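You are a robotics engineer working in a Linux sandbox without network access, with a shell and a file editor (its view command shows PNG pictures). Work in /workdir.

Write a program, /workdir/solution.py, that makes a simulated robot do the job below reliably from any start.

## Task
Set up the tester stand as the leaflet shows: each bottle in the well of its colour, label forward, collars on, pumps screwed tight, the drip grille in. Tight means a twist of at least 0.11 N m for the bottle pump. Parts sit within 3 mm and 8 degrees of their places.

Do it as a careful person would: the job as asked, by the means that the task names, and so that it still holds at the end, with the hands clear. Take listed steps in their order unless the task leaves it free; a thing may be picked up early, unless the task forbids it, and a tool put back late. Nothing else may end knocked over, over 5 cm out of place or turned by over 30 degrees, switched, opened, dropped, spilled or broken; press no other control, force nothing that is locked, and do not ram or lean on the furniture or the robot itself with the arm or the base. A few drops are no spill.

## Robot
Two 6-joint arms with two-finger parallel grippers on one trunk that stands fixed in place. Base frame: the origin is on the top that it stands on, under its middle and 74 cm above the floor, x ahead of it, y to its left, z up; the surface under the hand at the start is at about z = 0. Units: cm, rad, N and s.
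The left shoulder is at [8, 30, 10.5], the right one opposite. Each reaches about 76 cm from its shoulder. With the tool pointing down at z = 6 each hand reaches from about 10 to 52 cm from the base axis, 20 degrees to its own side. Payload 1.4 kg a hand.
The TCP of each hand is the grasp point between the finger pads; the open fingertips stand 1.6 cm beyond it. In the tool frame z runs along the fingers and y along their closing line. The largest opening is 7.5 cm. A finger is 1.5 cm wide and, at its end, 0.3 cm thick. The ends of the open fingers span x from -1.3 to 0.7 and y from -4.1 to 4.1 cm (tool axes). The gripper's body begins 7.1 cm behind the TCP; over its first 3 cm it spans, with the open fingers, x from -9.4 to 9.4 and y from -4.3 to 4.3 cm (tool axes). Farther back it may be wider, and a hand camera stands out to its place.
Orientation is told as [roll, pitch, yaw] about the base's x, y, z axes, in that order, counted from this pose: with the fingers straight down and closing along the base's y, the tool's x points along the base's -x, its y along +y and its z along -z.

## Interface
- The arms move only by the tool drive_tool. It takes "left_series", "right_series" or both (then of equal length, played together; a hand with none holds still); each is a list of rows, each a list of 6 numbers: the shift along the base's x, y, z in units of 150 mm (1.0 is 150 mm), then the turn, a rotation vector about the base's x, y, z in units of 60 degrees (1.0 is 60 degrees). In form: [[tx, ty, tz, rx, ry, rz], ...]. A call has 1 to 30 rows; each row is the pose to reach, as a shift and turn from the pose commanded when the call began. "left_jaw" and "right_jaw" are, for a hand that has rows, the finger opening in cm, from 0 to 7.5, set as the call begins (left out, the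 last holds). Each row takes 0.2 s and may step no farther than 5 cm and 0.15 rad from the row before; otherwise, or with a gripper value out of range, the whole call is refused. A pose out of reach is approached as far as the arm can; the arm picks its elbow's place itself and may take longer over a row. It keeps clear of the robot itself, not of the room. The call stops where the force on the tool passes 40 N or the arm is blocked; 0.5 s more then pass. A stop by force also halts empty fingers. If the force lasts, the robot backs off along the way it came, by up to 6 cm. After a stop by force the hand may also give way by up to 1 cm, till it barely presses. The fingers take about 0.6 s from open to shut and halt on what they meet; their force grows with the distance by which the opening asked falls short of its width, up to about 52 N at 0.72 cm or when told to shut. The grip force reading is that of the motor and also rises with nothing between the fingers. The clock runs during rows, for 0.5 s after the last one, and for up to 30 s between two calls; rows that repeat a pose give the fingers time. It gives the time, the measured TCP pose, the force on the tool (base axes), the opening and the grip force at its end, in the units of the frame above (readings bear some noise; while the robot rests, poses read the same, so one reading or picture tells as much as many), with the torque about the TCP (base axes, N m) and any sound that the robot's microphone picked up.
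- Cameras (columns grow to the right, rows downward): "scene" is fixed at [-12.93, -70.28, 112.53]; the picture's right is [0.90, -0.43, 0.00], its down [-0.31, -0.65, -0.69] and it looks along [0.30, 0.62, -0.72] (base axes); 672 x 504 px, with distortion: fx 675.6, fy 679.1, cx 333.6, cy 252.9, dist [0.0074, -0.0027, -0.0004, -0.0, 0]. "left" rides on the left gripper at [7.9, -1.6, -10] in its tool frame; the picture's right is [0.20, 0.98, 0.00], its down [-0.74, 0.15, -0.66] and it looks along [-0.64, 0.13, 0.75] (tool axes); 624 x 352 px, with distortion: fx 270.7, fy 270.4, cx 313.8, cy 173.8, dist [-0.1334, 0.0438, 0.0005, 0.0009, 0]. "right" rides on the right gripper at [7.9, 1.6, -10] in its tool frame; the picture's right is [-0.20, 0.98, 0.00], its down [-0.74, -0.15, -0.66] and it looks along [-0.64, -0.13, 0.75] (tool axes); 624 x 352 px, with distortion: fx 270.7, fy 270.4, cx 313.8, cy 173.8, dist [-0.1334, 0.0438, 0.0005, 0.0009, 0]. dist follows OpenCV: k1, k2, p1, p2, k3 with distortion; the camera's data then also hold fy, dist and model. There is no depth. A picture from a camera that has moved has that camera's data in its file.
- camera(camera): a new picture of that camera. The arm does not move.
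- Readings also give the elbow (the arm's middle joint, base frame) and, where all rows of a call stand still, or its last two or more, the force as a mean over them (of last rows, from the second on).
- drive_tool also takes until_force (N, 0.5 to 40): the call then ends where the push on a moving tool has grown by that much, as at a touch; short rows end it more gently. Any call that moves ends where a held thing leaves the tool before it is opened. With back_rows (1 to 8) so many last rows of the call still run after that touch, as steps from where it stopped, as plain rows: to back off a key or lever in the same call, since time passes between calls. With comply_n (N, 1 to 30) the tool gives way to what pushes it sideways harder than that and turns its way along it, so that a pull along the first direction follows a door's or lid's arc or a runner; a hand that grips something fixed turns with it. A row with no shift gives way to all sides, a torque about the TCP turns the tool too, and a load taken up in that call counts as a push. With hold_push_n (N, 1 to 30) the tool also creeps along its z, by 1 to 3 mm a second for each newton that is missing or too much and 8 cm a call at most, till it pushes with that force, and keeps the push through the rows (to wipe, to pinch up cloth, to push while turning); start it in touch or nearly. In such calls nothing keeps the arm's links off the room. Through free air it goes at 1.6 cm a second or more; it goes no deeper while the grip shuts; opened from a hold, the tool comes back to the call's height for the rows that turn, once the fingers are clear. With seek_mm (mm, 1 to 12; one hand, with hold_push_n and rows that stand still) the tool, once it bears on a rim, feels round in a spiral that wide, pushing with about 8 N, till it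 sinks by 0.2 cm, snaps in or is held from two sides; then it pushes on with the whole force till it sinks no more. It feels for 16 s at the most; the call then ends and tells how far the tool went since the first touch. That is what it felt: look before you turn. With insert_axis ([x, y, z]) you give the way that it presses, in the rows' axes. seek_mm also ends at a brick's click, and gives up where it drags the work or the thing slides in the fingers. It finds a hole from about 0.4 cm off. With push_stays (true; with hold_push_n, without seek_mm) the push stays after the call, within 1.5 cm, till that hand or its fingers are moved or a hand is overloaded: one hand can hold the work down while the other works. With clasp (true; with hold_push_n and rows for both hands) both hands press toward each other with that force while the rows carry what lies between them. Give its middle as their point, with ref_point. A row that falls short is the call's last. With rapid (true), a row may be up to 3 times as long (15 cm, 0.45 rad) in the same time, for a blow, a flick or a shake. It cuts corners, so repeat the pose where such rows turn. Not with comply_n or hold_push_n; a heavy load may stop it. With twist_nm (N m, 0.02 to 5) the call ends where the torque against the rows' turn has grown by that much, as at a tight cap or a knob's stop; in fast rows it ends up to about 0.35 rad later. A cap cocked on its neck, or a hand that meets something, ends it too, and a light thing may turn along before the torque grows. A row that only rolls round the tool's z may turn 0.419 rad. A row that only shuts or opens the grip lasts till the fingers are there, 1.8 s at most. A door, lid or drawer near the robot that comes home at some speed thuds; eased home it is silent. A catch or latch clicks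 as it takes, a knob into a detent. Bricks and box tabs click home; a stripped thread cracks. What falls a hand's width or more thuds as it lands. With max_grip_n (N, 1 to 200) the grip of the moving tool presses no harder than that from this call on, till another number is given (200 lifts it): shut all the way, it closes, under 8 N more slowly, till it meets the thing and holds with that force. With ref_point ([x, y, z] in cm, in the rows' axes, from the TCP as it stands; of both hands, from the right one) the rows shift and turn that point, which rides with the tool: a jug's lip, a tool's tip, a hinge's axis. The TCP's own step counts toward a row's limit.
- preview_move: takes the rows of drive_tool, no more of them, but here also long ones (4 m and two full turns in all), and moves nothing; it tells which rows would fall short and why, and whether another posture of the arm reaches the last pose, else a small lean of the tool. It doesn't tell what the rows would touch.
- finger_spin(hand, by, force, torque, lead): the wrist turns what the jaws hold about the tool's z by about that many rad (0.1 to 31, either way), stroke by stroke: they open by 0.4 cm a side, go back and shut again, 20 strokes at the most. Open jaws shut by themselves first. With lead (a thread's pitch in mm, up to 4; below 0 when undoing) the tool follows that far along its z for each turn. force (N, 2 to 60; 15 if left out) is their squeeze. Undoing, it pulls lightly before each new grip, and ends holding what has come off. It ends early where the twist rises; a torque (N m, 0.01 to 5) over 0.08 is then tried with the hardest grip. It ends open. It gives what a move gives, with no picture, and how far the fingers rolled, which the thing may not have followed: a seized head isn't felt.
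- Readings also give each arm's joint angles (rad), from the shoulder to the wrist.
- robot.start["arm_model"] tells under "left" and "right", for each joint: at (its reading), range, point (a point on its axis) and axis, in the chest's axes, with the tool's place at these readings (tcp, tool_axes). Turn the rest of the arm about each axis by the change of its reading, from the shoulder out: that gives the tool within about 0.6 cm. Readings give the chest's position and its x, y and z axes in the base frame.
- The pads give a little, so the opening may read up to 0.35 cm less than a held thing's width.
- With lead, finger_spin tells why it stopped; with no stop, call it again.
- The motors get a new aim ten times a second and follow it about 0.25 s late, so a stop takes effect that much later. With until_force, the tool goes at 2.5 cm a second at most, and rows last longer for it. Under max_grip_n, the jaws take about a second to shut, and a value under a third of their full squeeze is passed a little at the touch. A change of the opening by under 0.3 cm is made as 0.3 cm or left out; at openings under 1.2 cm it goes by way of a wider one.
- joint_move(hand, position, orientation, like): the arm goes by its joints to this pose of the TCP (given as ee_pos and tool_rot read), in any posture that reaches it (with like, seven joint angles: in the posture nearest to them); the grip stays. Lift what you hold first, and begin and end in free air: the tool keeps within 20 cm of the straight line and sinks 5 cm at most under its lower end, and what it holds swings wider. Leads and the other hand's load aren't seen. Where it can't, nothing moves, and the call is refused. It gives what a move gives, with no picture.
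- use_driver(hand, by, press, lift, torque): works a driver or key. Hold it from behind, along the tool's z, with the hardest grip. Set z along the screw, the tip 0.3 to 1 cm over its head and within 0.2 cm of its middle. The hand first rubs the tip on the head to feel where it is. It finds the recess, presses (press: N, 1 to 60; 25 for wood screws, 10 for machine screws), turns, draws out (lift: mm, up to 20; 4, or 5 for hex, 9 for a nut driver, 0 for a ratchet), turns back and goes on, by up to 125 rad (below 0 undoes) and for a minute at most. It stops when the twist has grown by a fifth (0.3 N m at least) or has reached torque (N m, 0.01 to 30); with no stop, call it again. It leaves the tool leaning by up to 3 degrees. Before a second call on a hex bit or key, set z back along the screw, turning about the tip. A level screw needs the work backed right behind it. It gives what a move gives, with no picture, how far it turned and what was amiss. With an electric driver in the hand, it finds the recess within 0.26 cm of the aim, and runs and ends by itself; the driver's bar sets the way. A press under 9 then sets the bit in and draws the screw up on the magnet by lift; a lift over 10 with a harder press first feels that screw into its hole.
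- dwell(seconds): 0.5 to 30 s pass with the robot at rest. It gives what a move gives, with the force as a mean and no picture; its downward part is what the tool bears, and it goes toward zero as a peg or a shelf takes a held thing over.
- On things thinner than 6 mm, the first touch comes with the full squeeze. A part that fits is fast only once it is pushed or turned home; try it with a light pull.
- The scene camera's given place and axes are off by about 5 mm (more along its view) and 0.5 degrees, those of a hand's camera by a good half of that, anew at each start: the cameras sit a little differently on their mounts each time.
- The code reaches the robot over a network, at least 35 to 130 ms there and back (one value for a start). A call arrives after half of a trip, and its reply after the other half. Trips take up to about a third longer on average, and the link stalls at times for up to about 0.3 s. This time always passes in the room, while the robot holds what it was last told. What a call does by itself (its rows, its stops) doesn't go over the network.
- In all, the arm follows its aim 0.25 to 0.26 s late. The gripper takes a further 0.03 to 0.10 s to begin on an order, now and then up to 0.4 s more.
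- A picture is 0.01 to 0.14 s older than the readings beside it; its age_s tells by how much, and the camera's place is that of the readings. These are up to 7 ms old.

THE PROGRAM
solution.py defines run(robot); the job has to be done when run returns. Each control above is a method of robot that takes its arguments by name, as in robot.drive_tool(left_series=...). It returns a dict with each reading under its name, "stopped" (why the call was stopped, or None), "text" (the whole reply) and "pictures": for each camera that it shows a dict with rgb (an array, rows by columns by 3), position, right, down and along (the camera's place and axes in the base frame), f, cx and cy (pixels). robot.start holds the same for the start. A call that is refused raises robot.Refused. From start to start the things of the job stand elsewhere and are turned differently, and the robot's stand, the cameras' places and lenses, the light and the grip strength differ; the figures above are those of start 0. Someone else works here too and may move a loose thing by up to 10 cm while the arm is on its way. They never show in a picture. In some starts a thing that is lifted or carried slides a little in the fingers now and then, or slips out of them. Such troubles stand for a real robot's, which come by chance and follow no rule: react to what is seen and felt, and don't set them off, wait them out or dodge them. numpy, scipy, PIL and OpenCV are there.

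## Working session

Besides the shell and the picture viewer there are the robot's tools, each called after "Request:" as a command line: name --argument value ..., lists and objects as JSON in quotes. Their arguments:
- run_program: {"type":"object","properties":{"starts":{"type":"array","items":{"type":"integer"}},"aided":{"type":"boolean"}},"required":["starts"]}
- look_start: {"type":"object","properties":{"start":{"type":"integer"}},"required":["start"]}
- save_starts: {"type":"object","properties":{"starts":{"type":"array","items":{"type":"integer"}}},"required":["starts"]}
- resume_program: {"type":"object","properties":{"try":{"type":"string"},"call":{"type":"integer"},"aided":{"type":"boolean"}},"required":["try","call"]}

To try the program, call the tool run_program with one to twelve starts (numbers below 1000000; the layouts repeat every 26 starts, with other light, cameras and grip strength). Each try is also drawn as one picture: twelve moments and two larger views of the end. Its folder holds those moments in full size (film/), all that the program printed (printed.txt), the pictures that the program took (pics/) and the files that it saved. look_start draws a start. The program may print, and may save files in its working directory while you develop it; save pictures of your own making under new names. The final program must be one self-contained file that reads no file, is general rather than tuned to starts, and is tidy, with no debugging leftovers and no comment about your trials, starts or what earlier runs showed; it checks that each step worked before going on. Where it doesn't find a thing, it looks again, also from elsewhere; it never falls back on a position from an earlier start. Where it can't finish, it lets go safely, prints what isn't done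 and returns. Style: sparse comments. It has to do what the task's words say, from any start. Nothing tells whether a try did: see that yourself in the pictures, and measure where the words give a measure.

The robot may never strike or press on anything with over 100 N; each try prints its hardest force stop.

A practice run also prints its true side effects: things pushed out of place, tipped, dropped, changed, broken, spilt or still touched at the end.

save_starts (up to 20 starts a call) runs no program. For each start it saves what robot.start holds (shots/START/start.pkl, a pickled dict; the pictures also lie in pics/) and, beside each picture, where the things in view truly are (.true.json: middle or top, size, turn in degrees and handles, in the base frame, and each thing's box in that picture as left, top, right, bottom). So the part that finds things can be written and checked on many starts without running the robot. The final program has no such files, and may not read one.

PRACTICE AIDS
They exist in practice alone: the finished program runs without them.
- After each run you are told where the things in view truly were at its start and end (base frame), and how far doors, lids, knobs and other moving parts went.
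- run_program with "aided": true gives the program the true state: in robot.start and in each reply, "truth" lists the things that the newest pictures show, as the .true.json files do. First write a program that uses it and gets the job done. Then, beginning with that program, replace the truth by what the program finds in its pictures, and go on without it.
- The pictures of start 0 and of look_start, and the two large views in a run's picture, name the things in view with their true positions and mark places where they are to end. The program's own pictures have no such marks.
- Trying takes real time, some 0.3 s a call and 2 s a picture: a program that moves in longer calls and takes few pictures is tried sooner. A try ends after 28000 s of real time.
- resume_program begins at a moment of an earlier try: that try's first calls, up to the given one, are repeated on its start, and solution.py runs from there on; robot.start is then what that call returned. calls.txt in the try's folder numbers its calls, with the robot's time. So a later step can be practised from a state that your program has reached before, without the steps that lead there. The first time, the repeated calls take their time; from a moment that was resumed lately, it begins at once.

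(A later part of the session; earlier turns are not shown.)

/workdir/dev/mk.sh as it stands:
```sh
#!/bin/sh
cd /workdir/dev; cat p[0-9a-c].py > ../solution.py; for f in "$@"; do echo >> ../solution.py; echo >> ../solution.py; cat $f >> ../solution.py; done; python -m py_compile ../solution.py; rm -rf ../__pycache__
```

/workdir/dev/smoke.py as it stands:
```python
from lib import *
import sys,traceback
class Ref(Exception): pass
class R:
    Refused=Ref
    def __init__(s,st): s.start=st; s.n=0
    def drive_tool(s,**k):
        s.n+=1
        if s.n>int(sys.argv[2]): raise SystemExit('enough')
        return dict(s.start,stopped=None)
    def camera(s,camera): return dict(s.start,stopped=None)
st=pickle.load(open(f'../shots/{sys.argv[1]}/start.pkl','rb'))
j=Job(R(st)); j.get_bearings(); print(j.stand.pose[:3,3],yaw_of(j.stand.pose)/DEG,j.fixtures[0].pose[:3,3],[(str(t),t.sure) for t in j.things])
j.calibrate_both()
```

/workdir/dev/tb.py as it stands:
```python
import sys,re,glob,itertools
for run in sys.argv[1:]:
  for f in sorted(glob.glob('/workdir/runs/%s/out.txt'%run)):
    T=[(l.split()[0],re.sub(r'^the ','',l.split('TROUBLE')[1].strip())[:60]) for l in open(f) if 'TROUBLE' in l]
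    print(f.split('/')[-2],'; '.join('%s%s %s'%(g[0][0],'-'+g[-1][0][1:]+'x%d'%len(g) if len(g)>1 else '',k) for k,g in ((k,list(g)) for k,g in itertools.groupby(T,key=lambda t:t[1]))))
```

```bash
cd /workdir/dev; ./mk.sh dv.py e7.py; timeout 500 python smoke.py 39 22 2>&1 | tail -5; cat dv.py e7.py
```

```text
[ 43.607 -16.566   0.   ] -46.932988172651186 [63.964  5.624  0.406] [('blue bottle', np.False_), ('pink bottle', np.False_), ('collar', np.False_), ('collar', np.False_), ('collar', np.False_), ('pump', False), ('grille', np.False_)]
enough
import pickle as _pk, time as _time, traceback as _tb
np.set_printoptions(precision=3,suppress=True,linewidth=170)
LOG=[]; RIG=[]
def rel(T,G):
    d=step_between(G,T); return '(%.2f %.2f %.2f|%.1f %.1f %.1f)'%(*d[:3],*(d[3:]/DEG))
def snap(r): return [(type(t).__name__,t.colour,t.pose.copy(),t.sure,t.seated,float(t.merit)) for t in [r.stand]+r.fixtures+r.things if t]
class Proxy:
    def __init__(s,robot): s._r=robot; s.start=robot.start; s.Refused=robot.Refused; s.n=0; s.t=0; s.calls=[]; s.truth=None
    def __getattr__(s,k):
        f=getattr(s._r,k)
        def g(**kw):
            if LOG and 'things' not in LOG[-1] and RIG: LOG[-1]['things']=snap(RIG[0])
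            o=f(**kw); s.n+=1; s.t=o.get('time',s.t); s.truth=o.get('truth',getattr(s,'truth',None))
            s.calls.append((s.n,k,{a:b for a,b in kw.items() if 'series' not in a},{a:b for a,b in o.items() if a not in('pictures','truth','arm_model')},{h:a.aim.copy() for h,a in RIG[0].arms.items()} if RIG else None))
            return o
        return g
_look=Rig.look
def _lk(self,camera,*a):
    if not RIG: RIG.append(self)
    n=len(self.calibration.sightings); p=_look(self,camera,*a)
    LOG.append(dict(n=self.robot.n,cam=camera,pose=p.pose.copy(),tool=p.tool,q=p.q,width=p.width,hidden=np.packbits(p.hidden>.5),stand=len(self.calibration.sightings)>n,x=self.calibration.x.copy(),truth=self.robot.truth,grip={h:a.grip.copy() for h,a in self.arms.items() if a.load}))
    return p
Rig.look=_lk
def say(*a): print('#%d'%RIG[0].robot.n if RIG else '#',*a)
def dump():
    if LOG and RIG: LOG[-1].setdefault('things',snap(RIG[0]))
    _pk.dump(dict(pics=LOG,calls=RIG[0].robot.calls if RIG else []),open('log.pkl','wb'))
def save_state(r,name):
    def plain(o): return {k:v for k,v in o.__dict__.items() if k not in('calibration','robot','skin','load','reply','tried')}
    _pk.dump(dict(n=r.robot.n,cal=plain(r.calibration),arms={h:plain(a) for h,a in r.arms.items()},things=[(type(t).__name__,plain(t)) for t in [r.stand]+r.fixtures+r.things],
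      blanks={h:{k:v for k,v in b.__dict__.items() if k in('hidden','pose','focal','centre','dist')} for h,b in r.blanks.items()},cells=r.cells,scanned=r.scanned,bare=r.bare),open(name,'wb'))
def load_state(r,path):
    d=_pk.load(open(path,'rb')); r.calibration.__dict__.update(d['cal']); r.robot.n=d['n']; r.cells,r.scanned=d['cells'],d['scanned']; RIG.append(r); r.bare=d.get("bare",0.)
    for h,a in r.arms.items(): a.__dict__.update(d['arms'][h])
    for h,b in d['blanks'].items(): r.blanks[h]=Picture.__new__(Picture); r.blanks[h].__dict__.update(b)
    L=[]
    for k,v in d['things']: t=globals()[k](v['pose']); t.__dict__.update(v); L.append(t)
    r.stand,r.fixtures,r.things=L[0],L[1:4],L[4:]
def extra(a): return [l for l in a.reply['text'].split('\n') if not l.startswith(('left','right','time','chest'))]
def wrapm(cls,name,pre=None,post=None):
    f=getattr(cls,name)
    def g(self,*a,**k):
        c=pre(self,*a,**k) if pre else None
        o=f(self,*a,**k)
        if post: post(self,o,c,*a,**k)
        return o
    setattr(cls,name,g)
def desc(m): return '%s %s cost %.1f lean %.0f open %.1f %s'%(m.thing,m.arm.hand,m.cost,math.asin(np.clip(-m.grip[2,0],-1,1))/DEG,m.opening,'FINAL' if m.final else 'spot %s'%m.target[:2,3].round())
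wrapm(Hands,'pick',lambda s,m:say('PICK',desc(m),m.thing.pose[:3,3].round(),'t %.0f'%s.robot.t),lambda s,o,c,m:say('  held w %.2f q %.2f'%(m.arm.width,m.arm.sharp),rel(inv(m.arm.grip),m.grip)))
wrapm(Hands,'put',lambda s,m,b:say('PUT',desc(m),'t %.0f'%s.robot.t))
wrapm(Rig,'see_load',lambda s,a,p:a.grip,lambda s,o,g,a,p:(not o or norm(step_between(g,a.grip)*(1,1,1,9,9,9))>.45) and say('  load',o,'q %.2f'%a.sharp,rel(a.grip,g)))
wrapm(Hands,'hover',None,lambda s,o,c,a,t,b,h,w:say('  hover',rel(a.tool@a.grip,shifted(o,h*EZ)),'S' if LOG[-1]['stand'] else '','err',rel(a.tool,forward(a.hand,a.q))))
wrapm(Hands,'sink',None,lambda s,o,c,a,seat,h:say('  sink %.1f'%h,o,rel(a.tool@a.grip,seat),a.reply[a.hand+'_contact_force']))
wrapm(Job,'in_seat',None,lambda s,o,c,t,p:say('  SEAT',t,o[0],rel(o[1],t.pose)))
wrapm(Job,'work',lambda s:(say('work',s.robot.t,[(k.__name__,c) for k,c in s.missing()]),s.__dict__.get('saved') or save_state(s,'s0.pkl'),setattr(s,'saved',1)))
wrapm(Lookout,'doubt',lambda s,t:say('  doubt',t,t.pose[:3,3].round()))
wrapm(Job,'recover',lambda s,e:say('TROUBLE',str(e)[:110],'' if isinstance(e,Trouble) else 'CRASH '+_tb.format_exc()[-700:]))
def steps(r,n,until=lambda:False):
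    bad=0
    for _ in range(n):
        if until() or not r.undone() or bad>5: break
        try: r.step()
        except Trouble as e: r.recover(e); bad+=1
def tp(r,p):
    T=[t for t in (r.robot.truth or []) if 'pump' in t['name']]
    if not T: return ''
    t=min(T,key=lambda t:norm(np.array(t['centre'])-p.centre)); return 'TRUE %s yaw %s tilt %s'%(t['centre'],t['yaw'],t['tilt'])
wrapm(Fitter,'turn_pump',None,lambda s,o,c,a,p,b,t,k:say('  turn',a.hand[0],'%.0f'%(t/DEG),k.twist,o,'wound %.0f'%(p.wound/DEG),'seen %.0f'%(wrap(yaw_of(p.pose)+PI/2)/DEG),tp(s,p)))
import sys as _sys, io as _io
_run=run
def run(robot):
    out=_sys.stdout; _sys.stdout=buf=_io.StringIO(); t0=_time.time(); c0=_time.process_time(); p=Proxy(robot)
    try: _run(p)
    except Exception: print('CRASH',_tb.format_exc()[-900:])
    _sys.stdout=out; s=buf.getvalue(); open('out.txt','w').write(s)
    print(s.strip().split('\n')[-1][:200],'troubles',s.count('TROUBLE'),'crash',s.count('CRASH'),'t %d wall %d cpu %d'%(p.t,_time.time()-t0,_time.process_time()-c0))
    dump()
```

Request:
run_program --starts '[47,1006,1032,1035,1040,1044,1048,1053,1057,1061,1066,1070]' --aided true

```text
start 47: the program ran to its end; ended at 1342 s after 876 calls; force stops 0; side effects: none; picture: runs/030_start47/film.png
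truly, at the start (base frame, cm): blue tester bottle middle [34.0, 19.4, 5.7], turned -35.0 degrees; tester collar middle [25.5, -25.9, 0.5], turned -37.0 degrees; orange tester bottle middle [45.9, -6.5, 5.7], turned -145.0 degrees; tester collar middle [47.5, 15.0, 0.5], turned -114.0 degrees; green tester bottle middle [46.4, 2.8, 5.7], turned -132.0 degrees; tester collar middle [8.6, -9.9, 0.5], turned 86.0 degrees; pink tester bottle middle [43.5, 22.3, 5.7], turned -161.0 degrees; tester collar middle [40.9, -29.0, 0.5], turned -64.0 degrees; drip grille middle [24.5, 28.5, 0.7], turned -93.0 degrees; bottle pump middle [42.8, 2.8, 2.3], turned -22.0 degrees; bottle pump middle [48.2, -34.0, 1.5], turned -39.0 degrees; bottle pump middle [26.1, -27.2, 4.0], turned -171.0 degrees; bottle pump middle [20.9, -20.8, 1.5], turned -149.0 degrees; leaflet middle [64.0, -11.6, 13.3], turned -87.0 degrees; sealed cotton pads carton middle [68.0, 47.0, 4.5], turned -89.0 degrees
truly, at the end (base frame, cm): tester collar middle [36.5, -2.9, 10.3], turned -39.0 degrees; orange tester bottle middle [36.5, -2.9, 6.5], turned -92.0 degrees; green tester bottle middle [36.5, -11.1, 6.5], turned -92.0 degrees; tester collar middle [36.5, -19.3, 10.3], turned -51.0 degrees; pink tester bottle middle [36.5, -19.3, 6.5], turned -92.0 degrees; tester collar middle [36.4, -11.1, 10.3], turned 158.0 degrees; drip grille middle [30.2, -7.0, 3.3], turned -90.0 degrees; bottle pump middle [36.8, -10.5, 9.3], turned 155.0 degrees; bottle pump middle [37.0, -18.8, 9.3], turned 131.0 degrees; bottle pump middle [36.6, -2.2, 9.3], turned 174.0 degrees
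The tester stand is set up. troubles 3 crash 0 t 1341 wall 1585 cpu 132

start 1006: the program ran to its end; ended at 1104 s after 685 calls; force stops 0; side effects: none; picture: runs/030_start1006/film.png
truly, at the start (base frame, cm): blue tester bottle middle [49.0, 32.6, 5.7], turned -17.0 degrees; tester collar middle [19.8, 27.5, 0.5], turned -150.0 degrees; orange tester bottle middle [46.8, 62.6, 5.7], turned 145.0 degrees; tester collar middle [21.8, 42.5, 0.5], turned 40.0 degrees; green tester bottle middle [47.2, 44.9, 5.7], turned 48.0 degrees; tester collar middle [39.1, 1.1, 0.5], turned 53.0 degrees; pink tester bottle middle [32.2, 63.8, 5.7], turned 115.0 degrees; tester collar middle [50.8, -3.9, 0.5], turned -154.0 degrees; drip grille middle [16.2, 58.4, 0.7], turned 140.0 degrees; bottle pump middle [22.3, 14.2, 1.5], turned 153.0 degrees; bottle pump middle [50.0, 14.2, 1.6], turned -4.0 degrees; bottle pump middle [47.5, -3.5, 1.5], turned -8.0 degrees
truly, at the end (base frame, cm): blue tester bottle middle [36.5, 35.3, 6.5], turned -92.0 degrees; tester collar middle [36.6, 35.3, 10.3], turned -25.0 degrees; orange tester bottle middle [36.5, 27.1, 6.5], turned -92.0 degrees; tester collar middle [36.6, 27.1, 10.3], turned 52.0 degrees; green tester bottle middle [36.5, 18.9, 6.5], turned -92.0 degrees; tester collar middle [36.4, 10.7, 10.3], turned 99.0 degrees; pink tester bottle middle [36.5, 10.7, 6.5], turned -92.0 degrees; tester collar middle [36.5, 19.0, 10.3], turned 169.0 degrees; drip grille middle [30.1, 23.0, 3.3], turned -90.0 degrees; bottle pump middle [36.4, 19.6, 9.3], turned -175.0 degrees; bottle pump middle [36.2, 34.6, 9.3], turned -25.0 degrees; bottle pump middle [36.3, 27.8, 9.3], turned -166.0 degrees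; bottle pump middle [36.5, 11.4, 9.3], turned -177.0 degrees; detangler middle [17.5, -70.5, 4.0], turned -80.0 degrees; gift tray middle [31.5, -75.0, 1.8], turned -90.0 degrees; bath foam middle [9.5, -75.5, 4.0], turned -85.0 degrees
The tester stand is set up. troubles 4 crash 0 t 1104 wall 1366 cpu 125

start 1032: the program ran to its end; ended at 1129 s after 661 calls; force stops 0; side effects: none; picture: runs/030_start1032/film.png
truly, at the start (base frame, cm): blue tester bottle middle [49.0, 32.6, 5.7], turned -17.0 degrees; tester collar middle [19.8, 27.5, 0.5], turned -150.0 degrees; orange tester bottle middle [46.8, 62.6, 5.7], turned 145.0 degrees; tester collar middle [21.8, 42.5, 0.5], turned 40.0 degrees; green tester bottle middle [47.2, 44.9, 5.7], turned 48.0 degrees; tester collar middle [39.1, 1.1, 0.5], turned 53.0 degrees; pink tester bottle middle [32.2, 63.8, 5.7], turned 115.0 degrees; tester collar middle [50.8, -3.9, 0.5], turned -154.0 degrees; drip grille middle [16.2, 58.4, 0.7], turned 140.0 degrees; bottle pump middle [22.3, 14.2, 1.5], turned 153.0 degrees; bottle pump middle [50.0, 14.2, 1.6], turned -4.0 degrees; bottle pump middle [19.5, -21.1, 1.5], turned 173.0 degrees; bottle pump middle [47.5, -3.5, 1.5], turned -8.0 degrees
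truly, at the end (base frame, cm): blue tester bottle middle [36.5, 35.3, 6.5], turned -92.0 degrees; tester collar middle [36.5, 10.6, 10.3], turned 52.0 degrees; orange tester bottle middle [36.5, 27.1, 6.5], turned -92.0 degrees; tester collar middle [36.6, 27.1, 10.3], turned -52.0 degrees; green tester bottle middle [36.5, 18.9, 6.5], turned -92.0 degrees; tester collar middle [36.5, 35.3, 10.3], turned 169.0 degrees; pink tester bottle middle [36.5, 10.7, 6.5], turned -92.0 degrees; tester collar middle [36.5, 19.0, 10.3], turned 55.0 degrees; drip grille middle [30.2, 23.0, 3.3], turned 90.0 degrees; bottle pump middle [36.6, 19.6, 9.3], turned 170.0 degrees; bottle pump middle [36.1, 34.7, 9.3], turned -31.0 degrees; bottle pump middle [36.3, 11.4, 9.3], turned -160.0 degrees; bottle pump middle [36.1, 27.7, 9.3], turned -142.0 degrees; detangler middle [17.5, -70.5, 4.0], turned -80.0 degrees; gift tray middle [31.5, -75.0, 1.8], turned -90.0 degrees; bath foam middle [9.5, -75.5, 4.0], turned -85.0 degrees
The tester stand is set up. troubles 2 crash 0 t 1129 wall 1345 cpu 127

start 1035: the program ran to its end; ended at 1548 s after 1052 calls; force stops 0; side effects: none; picture: runs/030_start1035/film.png
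truly, at the start (base frame, cm): blue tester bottle middle [34.0, 19.4, 5.7], turned -35.0 degrees; tester collar middle [25.5, -25.9, 0.5], turned -37.0 degrees; orange tester bottle middle [45.9, -6.5, 5.7], turned -145.0 degrees; tester collar middle [47.5, 15.0, 0.5], turned -114.0 degrees; green tester bottle middle [46.4, 2.8, 5.7], turned -132.0 degrees; tester collar middle [8.6, -9.9, 0.5], turned 86.0 degrees; pink tester bottle middle [43.5, 22.3, 5.7], turned -161.0 degrees; tester collar middle [40.9, -29.0, 0.5], turned -64.0 degrees; drip grille middle [24.5, 28.5, 0.7], turned -93.0 degrees; bottle pump middle [42.8, 2.8, 2.3], turned -22.0 degrees; bottle pump middle [48.2, -34.0, 1.5], turned -39.0 degrees; bottle pump middle [26.1, -27.2, 4.0], turned -171.0 degrees; bottle pump middle [20.9, -20.8, 1.5], turned -149.0 degrees; leaflet middle [64.0, -11.6, 13.3], turned -87.0 degrees; sealed cotton pads carton middle [68.0, 47.0, 4.5], turned -89.0 degrees
truly, at the end (base frame, cm): blue tester bottle middle [36.5, 5.3, 6.5], turned -92.0 degrees; tester collar middle [36.5, -2.9, 10.3], turned -38.0 degrees; orange tester bottle middle [36.5, -2.9, 6.5], turned -92.0 degrees; tester collar middle [36.4, 5.2, 10.3], turned -160.0 degrees; green tester bottle middle [36.5, -11.1, 6.5], turned -92.0 degrees; tester collar middle [36.5, -11.1, 10.3], turned 21.0 degrees; pink tester bottle middle [36.5, -19.3, 6.5], turned -92.0 degrees; tester collar middle [36.5, -19.4, 10.3], turned -92.0 degrees; drip grille middle [30.2, -7.0, 3.3], turned -90.0 degrees; bottle pump middle [36.6, -2.2, 9.3], turned 171.0 degrees; bottle pump middle [37.0, -18.8, 9.3], turned 131.0 degrees; bottle pump middle [36.5, 6.0, 9.3], turned 178.0 degrees; bottle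 pump middle [37.1, -10.7, 9.3], turned 128.0 degrees
The tester stand is set up. troubles 5 crash 0 t 1547 wall 1802 cpu 149

start 1040: the program ran to its end; ended at 1051 s after 672 calls; force stops 0; side effects: none; picture: runs/030_start1040/film.png
truly, at the start (base frame, cm): blue tester bottle middle [31.9, 49.2, 5.7], turned -8.0 degrees; tester collar middle [45.2, 25.1, 0.5], turned 11.0 degrees; tester collar middle [46.0, 32.1, 0.5], turned 158.0 degrees; green tester bottle middle [10.7, 65.5, 5.7], turned 29.0 degrees; tester collar middle [14.0, -8.3, 0.5], turned -33.0 degrees; pink tester bottle middle [5.7, 54.3, 5.7], turned 173.0 degrees; tester collar middle [16.8, 14.9, 0.5], turned -101.0 degrees; drip grille middle [21.0, 33.1, 0.7], turned -101.0 degrees; bottle pump middle [47.2, 2.2, 1.5], turned -116.0 degrees; bottle pump middle [41.1, 27.7, 3.8], turned -64.0 degrees; bottle pump middle [17.3, 3.7, 1.5], turned -88.0 degrees; bottle pump middle [28.6, 1.4, 1.5], turned -119.0 degrees; leaflet middle [64.8, 18.8, 13.3], turned -91.0 degrees
truly, at the end (base frame, cm): blue tester bottle middle [36.5, 35.3, 6.5], turned -92.0 degrees; tester collar middle [36.5, 18.9, 10.3], turned 175.0 degrees; orange tester bottle middle [36.5, 27.1, 6.5], turned -92.0 degrees; tester collar middle [36.5, 27.1, 10.3], turned 86.0 degrees; green tester bottle middle [36.5, 18.9, 6.5], turned -92.0 degrees; tester collar middle [36.5, 35.3, 10.3], turned 40.0 degrees; pink tester bottle middle [36.5, 10.7, 6.5], turned -92.0 degrees; tester collar middle [36.6, 10.7, 10.3], turned -179.0 degrees; drip grille middle [30.2, 23.1, 3.3], turned -90.0 degrees; bottle pump middle [36.4, 27.8, 9.3], turned -170.0 degrees; bottle pump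 middle [36.5, 34.6, 9.3], turned 3.0 degrees; bottle pump middle [36.8, 11.4, 9.3], turned 157.0 degrees; bottle pump middle [36.6, 19.6, 9.3], turned 172.0 degrees; detangler middle [17.5, -70.5, 4.0], turned -80.0 degrees; gift tray middle [31.5, -75.0, 1.8], turned -90.0 degrees; bath foam middle [9.5, -75.5, 4.0], turned -85.0 degrees
The tester stand is set up. troubles 2 crash 0 t 1050 wall 1296 cpu 95

start 1044: the program ran to its end; ended at 1087 s after 655 calls; force stops 0; side effects: none; picture: runs/030_start1044/film.png
truly, at the start (base frame, cm): blue tester bottle middle [41.4, 3.0, 5.7], turned -67.0 degrees; tester collar middle [43.7, -6.6, 0.5], turned -39.0 degrees; orange tester bottle middle [32.9, 16.9, 5.7], turned -69.0 degrees; tester collar middle [24.5, -9.8, 0.5], turned 146.0 degrees; green tester bottle middle [42.1, 14.8, 5.7], turned 31.0 degrees; pink tester bottle middle [46.1, -14.1, 5.7], turned 100.0 degrees; tester collar middle [42.9, -66.2, 0.5], turned 141.0 degrees; drip grille middle [15.1, 5.0, 0.7], turned -105.0 degrees; bottle pump middle [18.9, -56.5, 1.5], turned -106.0 degrees; bottle pump middle [20.4, -63.9, 1.5], turned 147.0 degrees; bottle pump middle [18.5, -38.4, 1.5], turned -46.0 degrees; bottle pump middle [20.5, -48.8, 1.5], turned -103.0 degrees; leaflet middle [64.2, -35.6, 13.3], turned -90.0 degrees; sealed cotton pads carton middle [68.0, 27.0, 4.5], turned -89.0 degrees; sealed tint gloves carton middle [68.0, 55.0, 4.5], turned -82.0 degrees; small mirror middle [45.5, 67.8, 4.7], turned -110.0 degrees
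truly, at the end (base frame, cm): blue tester bottle middle [36.5, -14.7, 6.5], turned -92.0 degrees; tester collar middle [36.5, -22.9, 10.3], turned -56.0 degrees; orange tester bottle middle [36.5, -22.9, 6.5], turned -92.0 degrees; green tester bottle middle [36.5, -31.1, 6.5], turned -92.0 degrees; pink tester bottle middle [36.5, -39.3, 6.5], turned -92.0 degrees; tester collar middle [36.6, -39.3, 10.3], turned 165.0 degrees; drip grille middle [30.2, -27.0, 3.3], turned -90.0 degrees; bottle pump middle [36.6, -38.6, 9.3], turned 171.0 degrees; small mirror middle [45.5, 67.8, 4.7], turned -110.0 degrees; leaflet middle [64.2, -35.6, 13.3], turned -90.0 degrees; grooved post middle [47.0, 78.0, 5.2], turned -98.0 degrees
The tester stand is set up. troubles 1 crash 0 t 1087 wall 1296 cpu 108

start 1048: the program ran to its end; ended at 1346 s after 802 calls; force stops 0; side effects: none; picture: runs/030_start1048/film.png
truly, at the start (base frame, cm): blue tester bottle middle [57.7, 30.9, 5.7], turned -41.0 degrees; tester collar middle [25.1, 0.7, 0.5], turned 82.0 degrees; orange tester bottle middle [20.0, 26.4, 5.7], turned -81.0 degrees; tester collar middle [22.0, -28.8, 0.5], turned -166.0 degrees; green tester bottle middle [46.9, 6.0, 5.7], turned -121.0 degrees; tester collar middle [12.2, 6.2, 0.5], turned -158.0 degrees; pink tester bottle middle [18.2, 19.1, 5.7], turned -147.0 degrees; tester collar middle [12.1, -4.5, 0.5], turned 46.0 degrees; drip grille middle [35.3, 32.2, 0.7], turned -76.0 degrees; bottle pump middle [15.3, -14.6, 1.5], turned 111.0 degrees; bottle pump middle [27.4, -23.4, 1.5], turned -14.0 degrees; bottle pump middle [43.3, -39.3, 1.5], turned -122.0 degrees; bottle pump middle [31.6, -27.9, 1.5], turned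 100.0 degrees; sealed cotton pads carton middle [68.0, 47.0, 4.5], turned -89.0 degrees; leaflet middle [63.0, -3.1, 13.3], turned -84.0 degrees
truly, at the end (base frame, cm): blue tester bottle middle [36.5, 5.3, 6.5], turned -92.0 degrees; tester collar middle [36.6, -11.1, 10.3], turned 156.0 degrees; orange tester bottle middle [36.5, -2.9, 6.5], turned -92.0 degrees; tester collar middle [36.6, -2.9, 10.3], turned -65.0 degrees; green tester bottle middle [36.5, -11.1, 6.5], turned -92.0 degrees; pink tester bottle middle [36.5, -19.3, 6.5], turned -92.0 degrees; tester collar middle [36.5, -19.3, 10.3], turned -30.0 degrees; drip grille middle [30.2, -7.0, 3.3], turned -90.0 degrees; bottle pump middle [36.4, 6.0, 9.3], turned -175.0 degrees; bottle pump middle [37.1, -2.5, 9.3], turned 125.0 degrees; bottle pump middle [37.1, -18.8, 9.3], turned 130.0 degrees; bottle pump middle [37.1, -10.7, 9.3], turned 126.0 degrees
The tester stand is set up. troubles 4 crash 0 t 1346 wall 1579 cpu 164

start 1053: the program ran to its end; ended at 2070 s after 1006 calls; force stops 0; side effects: none; picture: runs/030_start1053/film.png
truly, at the start (base frame, cm): blue tester bottle middle [15.1, 18.5, 5.7], turned -103.0 degrees; tester collar middle [12.4, 8.6, 0.5], turned 168.0 degrees; orange tester bottle middle [27.2, -5.0, 5.7], turned 94.0 degrees; tester collar middle [41.2, 7.1, 0.5], turned -138.0 degrees; green tester bottle middle [20.9, -0.3, 5.7], turned 174.0 degrees; tester collar middle [46.4, -5.1, 0.5], turned -24.0 degrees; pink tester bottle middle [34.8, 17.0, 5.7], turned -167.0 degrees; tester collar middle [32.4, -34.7, 0.5], turned 123.0 degrees; drip grille middle [15.3, -23.6, 0.7], turned 133.0 degrees; bottle pump middle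 [37.7, -39.4, 1.5], turned 65.0 degrees; bottle pump middle [54.4, 1.1, 2.2], turned -139.0 degrees; bottle pump middle [46.9, -30.7, 1.5], turned 25.0 degrees; sealed cotton pads carton middle [29.0, 46.0, 4.5], turned -44.0 degrees; leaflet middle [64.0, 5.3, 13.3], turned -49.0 degrees
truly, at the end (base frame, cm): blue tester bottle middle [36.2, -5.8, 6.5], turned -47.0 degrees; tester collar middle [41.9, -11.7, 10.3], turned 108.0 degrees; orange tester bottle middle [41.9, -11.6, 6.5], turned -45.0 degrees; tester collar middle [47.8, -17.5, 10.3], turned 143.0 degrees; green tester bottle middle [47.8, -17.4, 6.5], turned -47.0 degrees; tester collar middle [53.6, -23.0, 10.3], turned -12.0 degrees; pink tester bottle middle [53.6, -23.2, 6.5], turned -45.0 degrees; tester collar middle [36.2, -5.8, 10.3], turned -138.0 degrees; drip grille middle [40.4, -18.9, 3.3], turned -45.0 degrees; bottle pump middle [36.4, -5.1, 9.3], turned 161.0 degrees; bottle pump middle [48.3, -18.0, 9.3], turned 38.0 degrees; bottle pump middle [53.4, -22.5, 9.3], turned -166.0 degrees; leaflet middle [64.1, 5.3, 13.3], turned -49.0 degrees; sealed cotton pads carton middle [29.0, 46.0, 4.5], turned -44.0 degrees
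AttributeError: 'NoneType' object has no attribute '__name__'. Did you mean: '__ne__'? troubles 24 crash 1 t 2070 wall 2211 cpu 404

start 1057: the program ran to its end; ended at 1191 s after 686 calls; force stops 0; side effects: none; picture: runs/030_start1057/film.png
truly, at the start (base frame, cm): blue tester bottle middle [47.5, 3.2, 5.7], turned 152.0 degrees; tester collar middle [43.6, -26.8, 0.5], turned -59.0 degrees; orange tester bottle middle [36.9, -2.3, 5.7], turned -136.0 degrees; tester collar middle [46.1, -35.2, 0.5], turned 109.0 degrees; green tester bottle middle [31.3, 10.3, 5.7], turned 39.0 degrees; tester collar middle [46.5, -41.2, 0.5], turned 18.0 degrees; pink tester bottle middle [12.5, -13.7, 5.7], turned 4.0 degrees; tester collar middle [6.9, -62.6, 0.5], turned 143.0 degrees; drip grille middle [21.0, 4.9, 0.7], turned -87.0 degrees; bottle pump middle [20.6, -37.0, 1.5], turned 142.0 degrees; bottle pump middle [23.5, -46.3, 1.5], turned 162.0 degrees; bottle pump middle [39.9, -51.2, 1.5], turned -133.0 degrees; bottle pump middle [20.9, -62.4, 1.5], turned -43.0 degrees; leaflet middle [62.8, -25.8, 13.3], turned -90.0 degrees; sealed cotton pads carton middle [68.0, 27.0, 4.5], turned -89.0 degrees; small mirror middle [45.5, 67.8, 4.7], turned -110.0 degrees
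truly, at the end (base frame, cm): blue tester bottle middle [36.5, -14.7, 6.5], turned -92.0 degrees; tester collar middle [36.6, -14.8, 10.3], turned -92.0 degrees; orange tester bottle middle [36.5, -22.9, 6.5], turned -92.0 degrees; tester collar middle [36.6, -22.9, 10.3], turned 180.0 degrees; green tester bottle middle [36.5, -31.1, 6.5], turned -92.0 degrees; tester collar middle [36.5, -31.0, 10.3], turned -12.0 degrees; pink tester bottle middle [36.4, -39.3, 6.5], turned -90.0 degrees; tester collar middle [36.5, -39.3, 10.3], turned -126.0 degrees; drip grille middle [30.2, -27.0, 3.3], turned -90.0 degrees; bottle pump middle [36.6, -38.6, 9.3], turned 165.0 degrees; bottle pump middle [36.8, -22.2, 9.3], turned 153.0 degrees; bottle pump middle [37.1, -30.7, 9.3], turned 122.0 degrees; bottle pump middle [36.9, -14.1, 9.3], turned 142.0 degrees
The tester stand is set up. troubles 7 crash 0 t 1190 wall 1412 cpu 148

start 1061: the program ran to its end; ended at 1151 s after 703 calls; force stops 0; side effects: none; picture: runs/030_start1061/film.png
truly, at the start (base frame, cm): blue tester bottle middle [34.0, 19.4, 5.7], turned -35.0 degrees; tester collar middle [25.5, -25.9, 0.5], turned -37.0 degrees; orange tester bottle middle [45.9, -6.5, 5.7], turned -145.0 degrees; tester collar middle [47.5, 15.0, 0.5], turned -114.0 degrees; green tester bottle middle [46.4, 2.8, 5.7], turned -132.0 degrees; tester collar middle [8.6, -9.9, 0.5], turned 86.0 degrees; pink tester bottle middle [43.5, 22.3, 5.7], turned -161.0 degrees; tester collar middle [40.9, -29.0, 0.5], turned -64.0 degrees; drip grille middle [24.5, 28.5, 0.7], turned -93.0 degrees; bottle pump middle [42.8, 2.8, 2.3], turned -22.0 degrees; bottle pump middle [48.2, -34.0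, 1.5], turned -39.0 degrees; bottle pump middle [26.1, -27.2, 4.0], turned -171.0 degrees; bottle pump middle [20.9, -20.8, 1.5], turned -149.0 degrees; leaflet middle [64.0, -11.6, 13.3], turned -87.0 degrees; sealed cotton pads carton middle [68.0, 47.0, 4.5], turned -89.0 degrees
truly, at the end (base frame, cm): blue tester bottle middle [36.5, 5.3, 6.5], turned -92.0 degrees; tester collar middle [36.5, -2.9, 10.3], turned -38.0 degrees; orange tester bottle middle [36.5, -2.9, 6.5], turned -92.0 degrees; tester collar middle [36.4, 5.3, 10.3], turned 169.0 degrees; green tester bottle middle [36.5, -11.1, 6.5], turned -92.0 degrees; tester collar middle [36.6, -19.3, 10.3], turned -55.0 degrees; pink tester bottle middle [36.5, -19.3, 6.5], turned -92.0 degrees; tester collar middle [36.4, -11.1, 10.3], turned 158.0 degrees; drip grille middle [30.3, -7.0, 3.3], turned -90.0 degrees; bottle pump middle [36.9, -18.7, 9.3], turned 146.0 degrees; bottle pump middle [37.1, -10.7, 9.3], turned 127.0 degrees; bottle pump middle [36.7, -2.2, 9.3], turned 162.0 degrees; bottle pump middle [36.6, 6.0, 9.3], turned 169.0 degrees
The tester stand is set up. troubles 4 crash 0 t 1150 wall 1415 cpu 128

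start 1066: the program ran to its end; ended at 1102 s after 711 calls; force stops 0; side effects: none; picture: runs/030_start1066/film.png
truly, at the start (base frame, cm): blue tester bottle middle [31.9, 49.2, 5.7], turned -8.0 degrees; tester collar middle [45.2, 25.1, 0.5], turned 11.0 degrees; orange tester bottle middle [25.4, 53.0, 5.7], turned -94.0 degrees; tester collar middle [46.0, 32.1, 0.5], turned 158.0 degrees; green tester bottle middle [10.7, 65.5, 5.7], turned 29.0 degrees; tester collar middle [14.0, -8.3, 0.5], turned -33.0 degrees; pink tester bottle middle [5.7, 54.3, 5.7], turned 173.0 degrees; tester collar middle [16.8, 14.9, 0.5], turned -101.0 degrees; drip grille middle [21.0, 33.1, 0.7], turned -101.0 degrees; bottle pump middle [47.2, 2.2, 1.5], turned -116.0 degrees; bottle pump middle [41.1, 27.7, 3.8], turned -64.0 degrees; bottle pump middle [17.3, 3.7, 1.5], turned -88.0 degrees; bottle pump middle [28.6, 1.4, 1.5], turned -119.0 degrees; leaflet middle [64.8, 18.8, 13.3], turned -91.0 degrees
truly, at the end (base frame, cm): blue tester bottle middle [36.5, 35.3, 6.5], turned -92.0 degrees; tester collar middle [36.5, 35.3, 10.3], turned 97.0 degrees; orange tester bottle middle [36.5, 27.1, 6.5], turned -92.0 degrees; tester collar middle [36.6, 18.9, 10.3], turned 84.0 degrees; green tester bottle middle [36.5, 18.9, 6.5], turned -92.0 degrees; tester collar middle [36.4, 10.7, 10.3], turned -33.0 degrees; pink tester bottle middle [36.5, 10.7, 6.5], turned -92.0 degrees; tester collar middle [36.5, 27.1, 10.3], turned -74.0 degrees; drip grille middle [30.2, 23.0, 3.3], turned -90.0 degrees; bottle pump middle [36.4, 27.8, 9.3], turned -174.0 degrees; bottle pump middle [36.5, 34.6, 9.3], turned 1.0 degrees; bottle pump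 middle [36.8, 11.4, 9.3], turned 157.0 degrees; bottle pump middle [37.2, 19.0, 9.3], turned 101.0 degrees; detangler middle [17.5, -70.5, 4.0], turned -80.0 degrees; gift tray middle [31.5, -75.0, 1.8], turned -90.0 degrees; bath foam middle [9.5, -75.5, 4.0], turned -85.0 degrees
The tester stand is set up. troubles 3 crash 0 t 1102 wall 1340 cpu 114

start 1070: the program ran to its end; ended at 998 s after 588 calls; force stops 0; side effects: none; picture: runs/030_start1070/film.png
truly, at the start (base frame, cm): blue tester bottle middle [41.4, 3.0, 5.7], turned -67.0 degrees; tester collar middle [43.7, -6.6, 0.5], turned -39.0 degrees; orange tester bottle middle [32.9, 16.9, 5.7], turned -69.0 degrees; tester collar middle [24.5, -9.8, 0.5], turned 146.0 degrees; green tester bottle middle [42.1, 14.8, 5.7], turned 31.0 degrees; tester collar middle [16.1, -17.1, 0.5], turned 4.0 degrees; pink tester bottle middle [46.1, -14.1, 5.7], turned 100.0 degrees; tester collar middle [42.9, -66.2, 0.5], turned 141.0 degrees; drip grille middle [15.1, 5.0, 0.7], turned -105.0 degrees; bottle pump middle [18.9, -56.5, 1.5], turned -106.0 degrees; bottle pump middle [20.4, -63.9, 1.5], turned 147.0 degrees; bottle pump middle [18.5, -38.4, 1.5], turned -46.0 degrees; bottle pump middle [20.5, -48.8, 1.5], turned -103.0 degrees; leaflet middle [64.2, -35.6, 13.3], turned -90.0 degrees; sealed cotton pads carton middle [68.0, 27.0, 4.5], turned -89.0 degrees; sealed tint gloves carton middle [68.0, 55.0, 4.5], turned -82.0 degrees
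truly, at the end (base frame, cm): blue tester bottle middle [36.5, -14.7, 6.5], turned -92.0 degrees; tester collar middle [36.5, -22.9, 10.3], turned -54.0 degrees; orange tester bottle middle [36.5, -22.9, 6.5], turned -92.0 degrees; tester collar middle [36.5, -14.7, 10.3], turned -92.0 degrees; green tester bottle middle [36.5, -31.1, 6.5], turned -92.0 degrees; tester collar middle [36.5, -31.0, 10.3], turned -13.0 degrees; pink tester bottle middle [36.5, -39.3, 6.5], turned -91.0 degrees; tester collar middle [36.5, -39.2, 10.3], turned 167.0 degrees; drip grille middle [30.2, -27.0, 3.3], turned -90.0 degrees; bottle pump middle [36.8, -14.0, 9.3], turned 155.0 degrees; bottle pump middle [37.1, -30.7, 9.3], turned 126.0 degrees; bottle pump middle [36.6, -38.6, 9.3], turned 170.0 degrees; bottle pump middle [36.9, -22.3, 9.3], turned 144.0 degrees; small mirror middle [45.5, 67.8, 4.7], turned -110.0 degrees; grooved post middle [47.0, 78.0, 5.2], turned -98.0 degrees; leaflet middle [64.2, -35.6, 13.3], turned -90.0 degrees
The tester stand is set up. troubles 0 crash 0 t 998 wall 1230 cpu 95
```

```bash
cd /workdir/dev; python tb.py '030_*' | cut -c1-200; tail -25 ../runs/030_start1053/out.txt | cut -c1-200
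```

```text
030_start1006 #79 blue bottle has slid in the fingers; #257 collar can't be taken as planned; #278-281x2 collar is not seen where it was
030_start1032 #201-221x2 collar can't be taken as planned
030_start1035 #84 grille is not in its seat; #94 right arm was stopped: stopped in row 4 (right hand): the he; #491 right hand doesn't get to the pump; #581 pump lies otherwise than it seemed; #959 pu
030_start1040 #210 collar can't be taken as planned; #555 pump lies otherwise than it seemed
030_start1044 #563 right arm finds no free way
030_start1048 #164 pink bottle has slid in the fingers; #425 pump lies otherwise than it seemed; #562 no pump can be taken; #684 pump is not seen where it was
030_start1053 #391 right arm finds no free way; #443 no pump can be taken; #553 pump can't be taken as planned; #553-583x2 no pump can be taken; #733 right fingers were stopped; #752 fingers closed to
030_start1057 #71 orange bottle is not seen where it was; #136 orange bottle has slid in the fingers; #414 pump can't be taken as planned; #586 no pump can be taken; #587 right arm was stopped: stoppe
030_start1061 #493 right hand doesn't get to the pump; #502 pump has slid in the fingers; #606 pump is not seen where it was; #612 right hand doesn't get to the pump
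030_start1066 #409 pump has slid in the fingers; #409 right arm finds no free way; #508 pump is not seen where it was
030_start1070 
030_start47 #111 grille is not in its seat; #111 no grille can be taken; #656 pump is not seen where it was
#966   doubt pump [ 42. -13.  11.]
no pump can be taken
#966 TROUBLE no pump can be taken 
#1004   SEAT pump False (-0.42 0.49 1.67|4.1 10.3 -6.1)
#1006   SEAT pump True (0.09 -0.38 0.93|9.4 -3.0 -1.8)
CRASH Traceback (most recent call last):
  File "solution.py", line 2901, in run
    try: _run(p)
         ~~~~^^^
  File "solution.py", line 2816, in run
    job.work()
    ~~~~~~~~^^
  File "solution.py", line 2870, in g
    o=f(self,*a,**k)
  File "solution.py", line 2794, in work
    self.attempt(self.step)
    ~~~~~~~~~~~~^^^^^^^^^^^
  File "solution.py", line 2782, in attempt
    action()
    ~~~~~~^^
  File "solution.py", line 2729, in step
    raise Trouble(f"no {self.due().__name__.lower()} can be taken")
                        ^^^^^^^^^^^^^^^^^^^
AttributeError: 'NoneType' object has no attribute '__name__'. Did you mean: '__ne__'?
```

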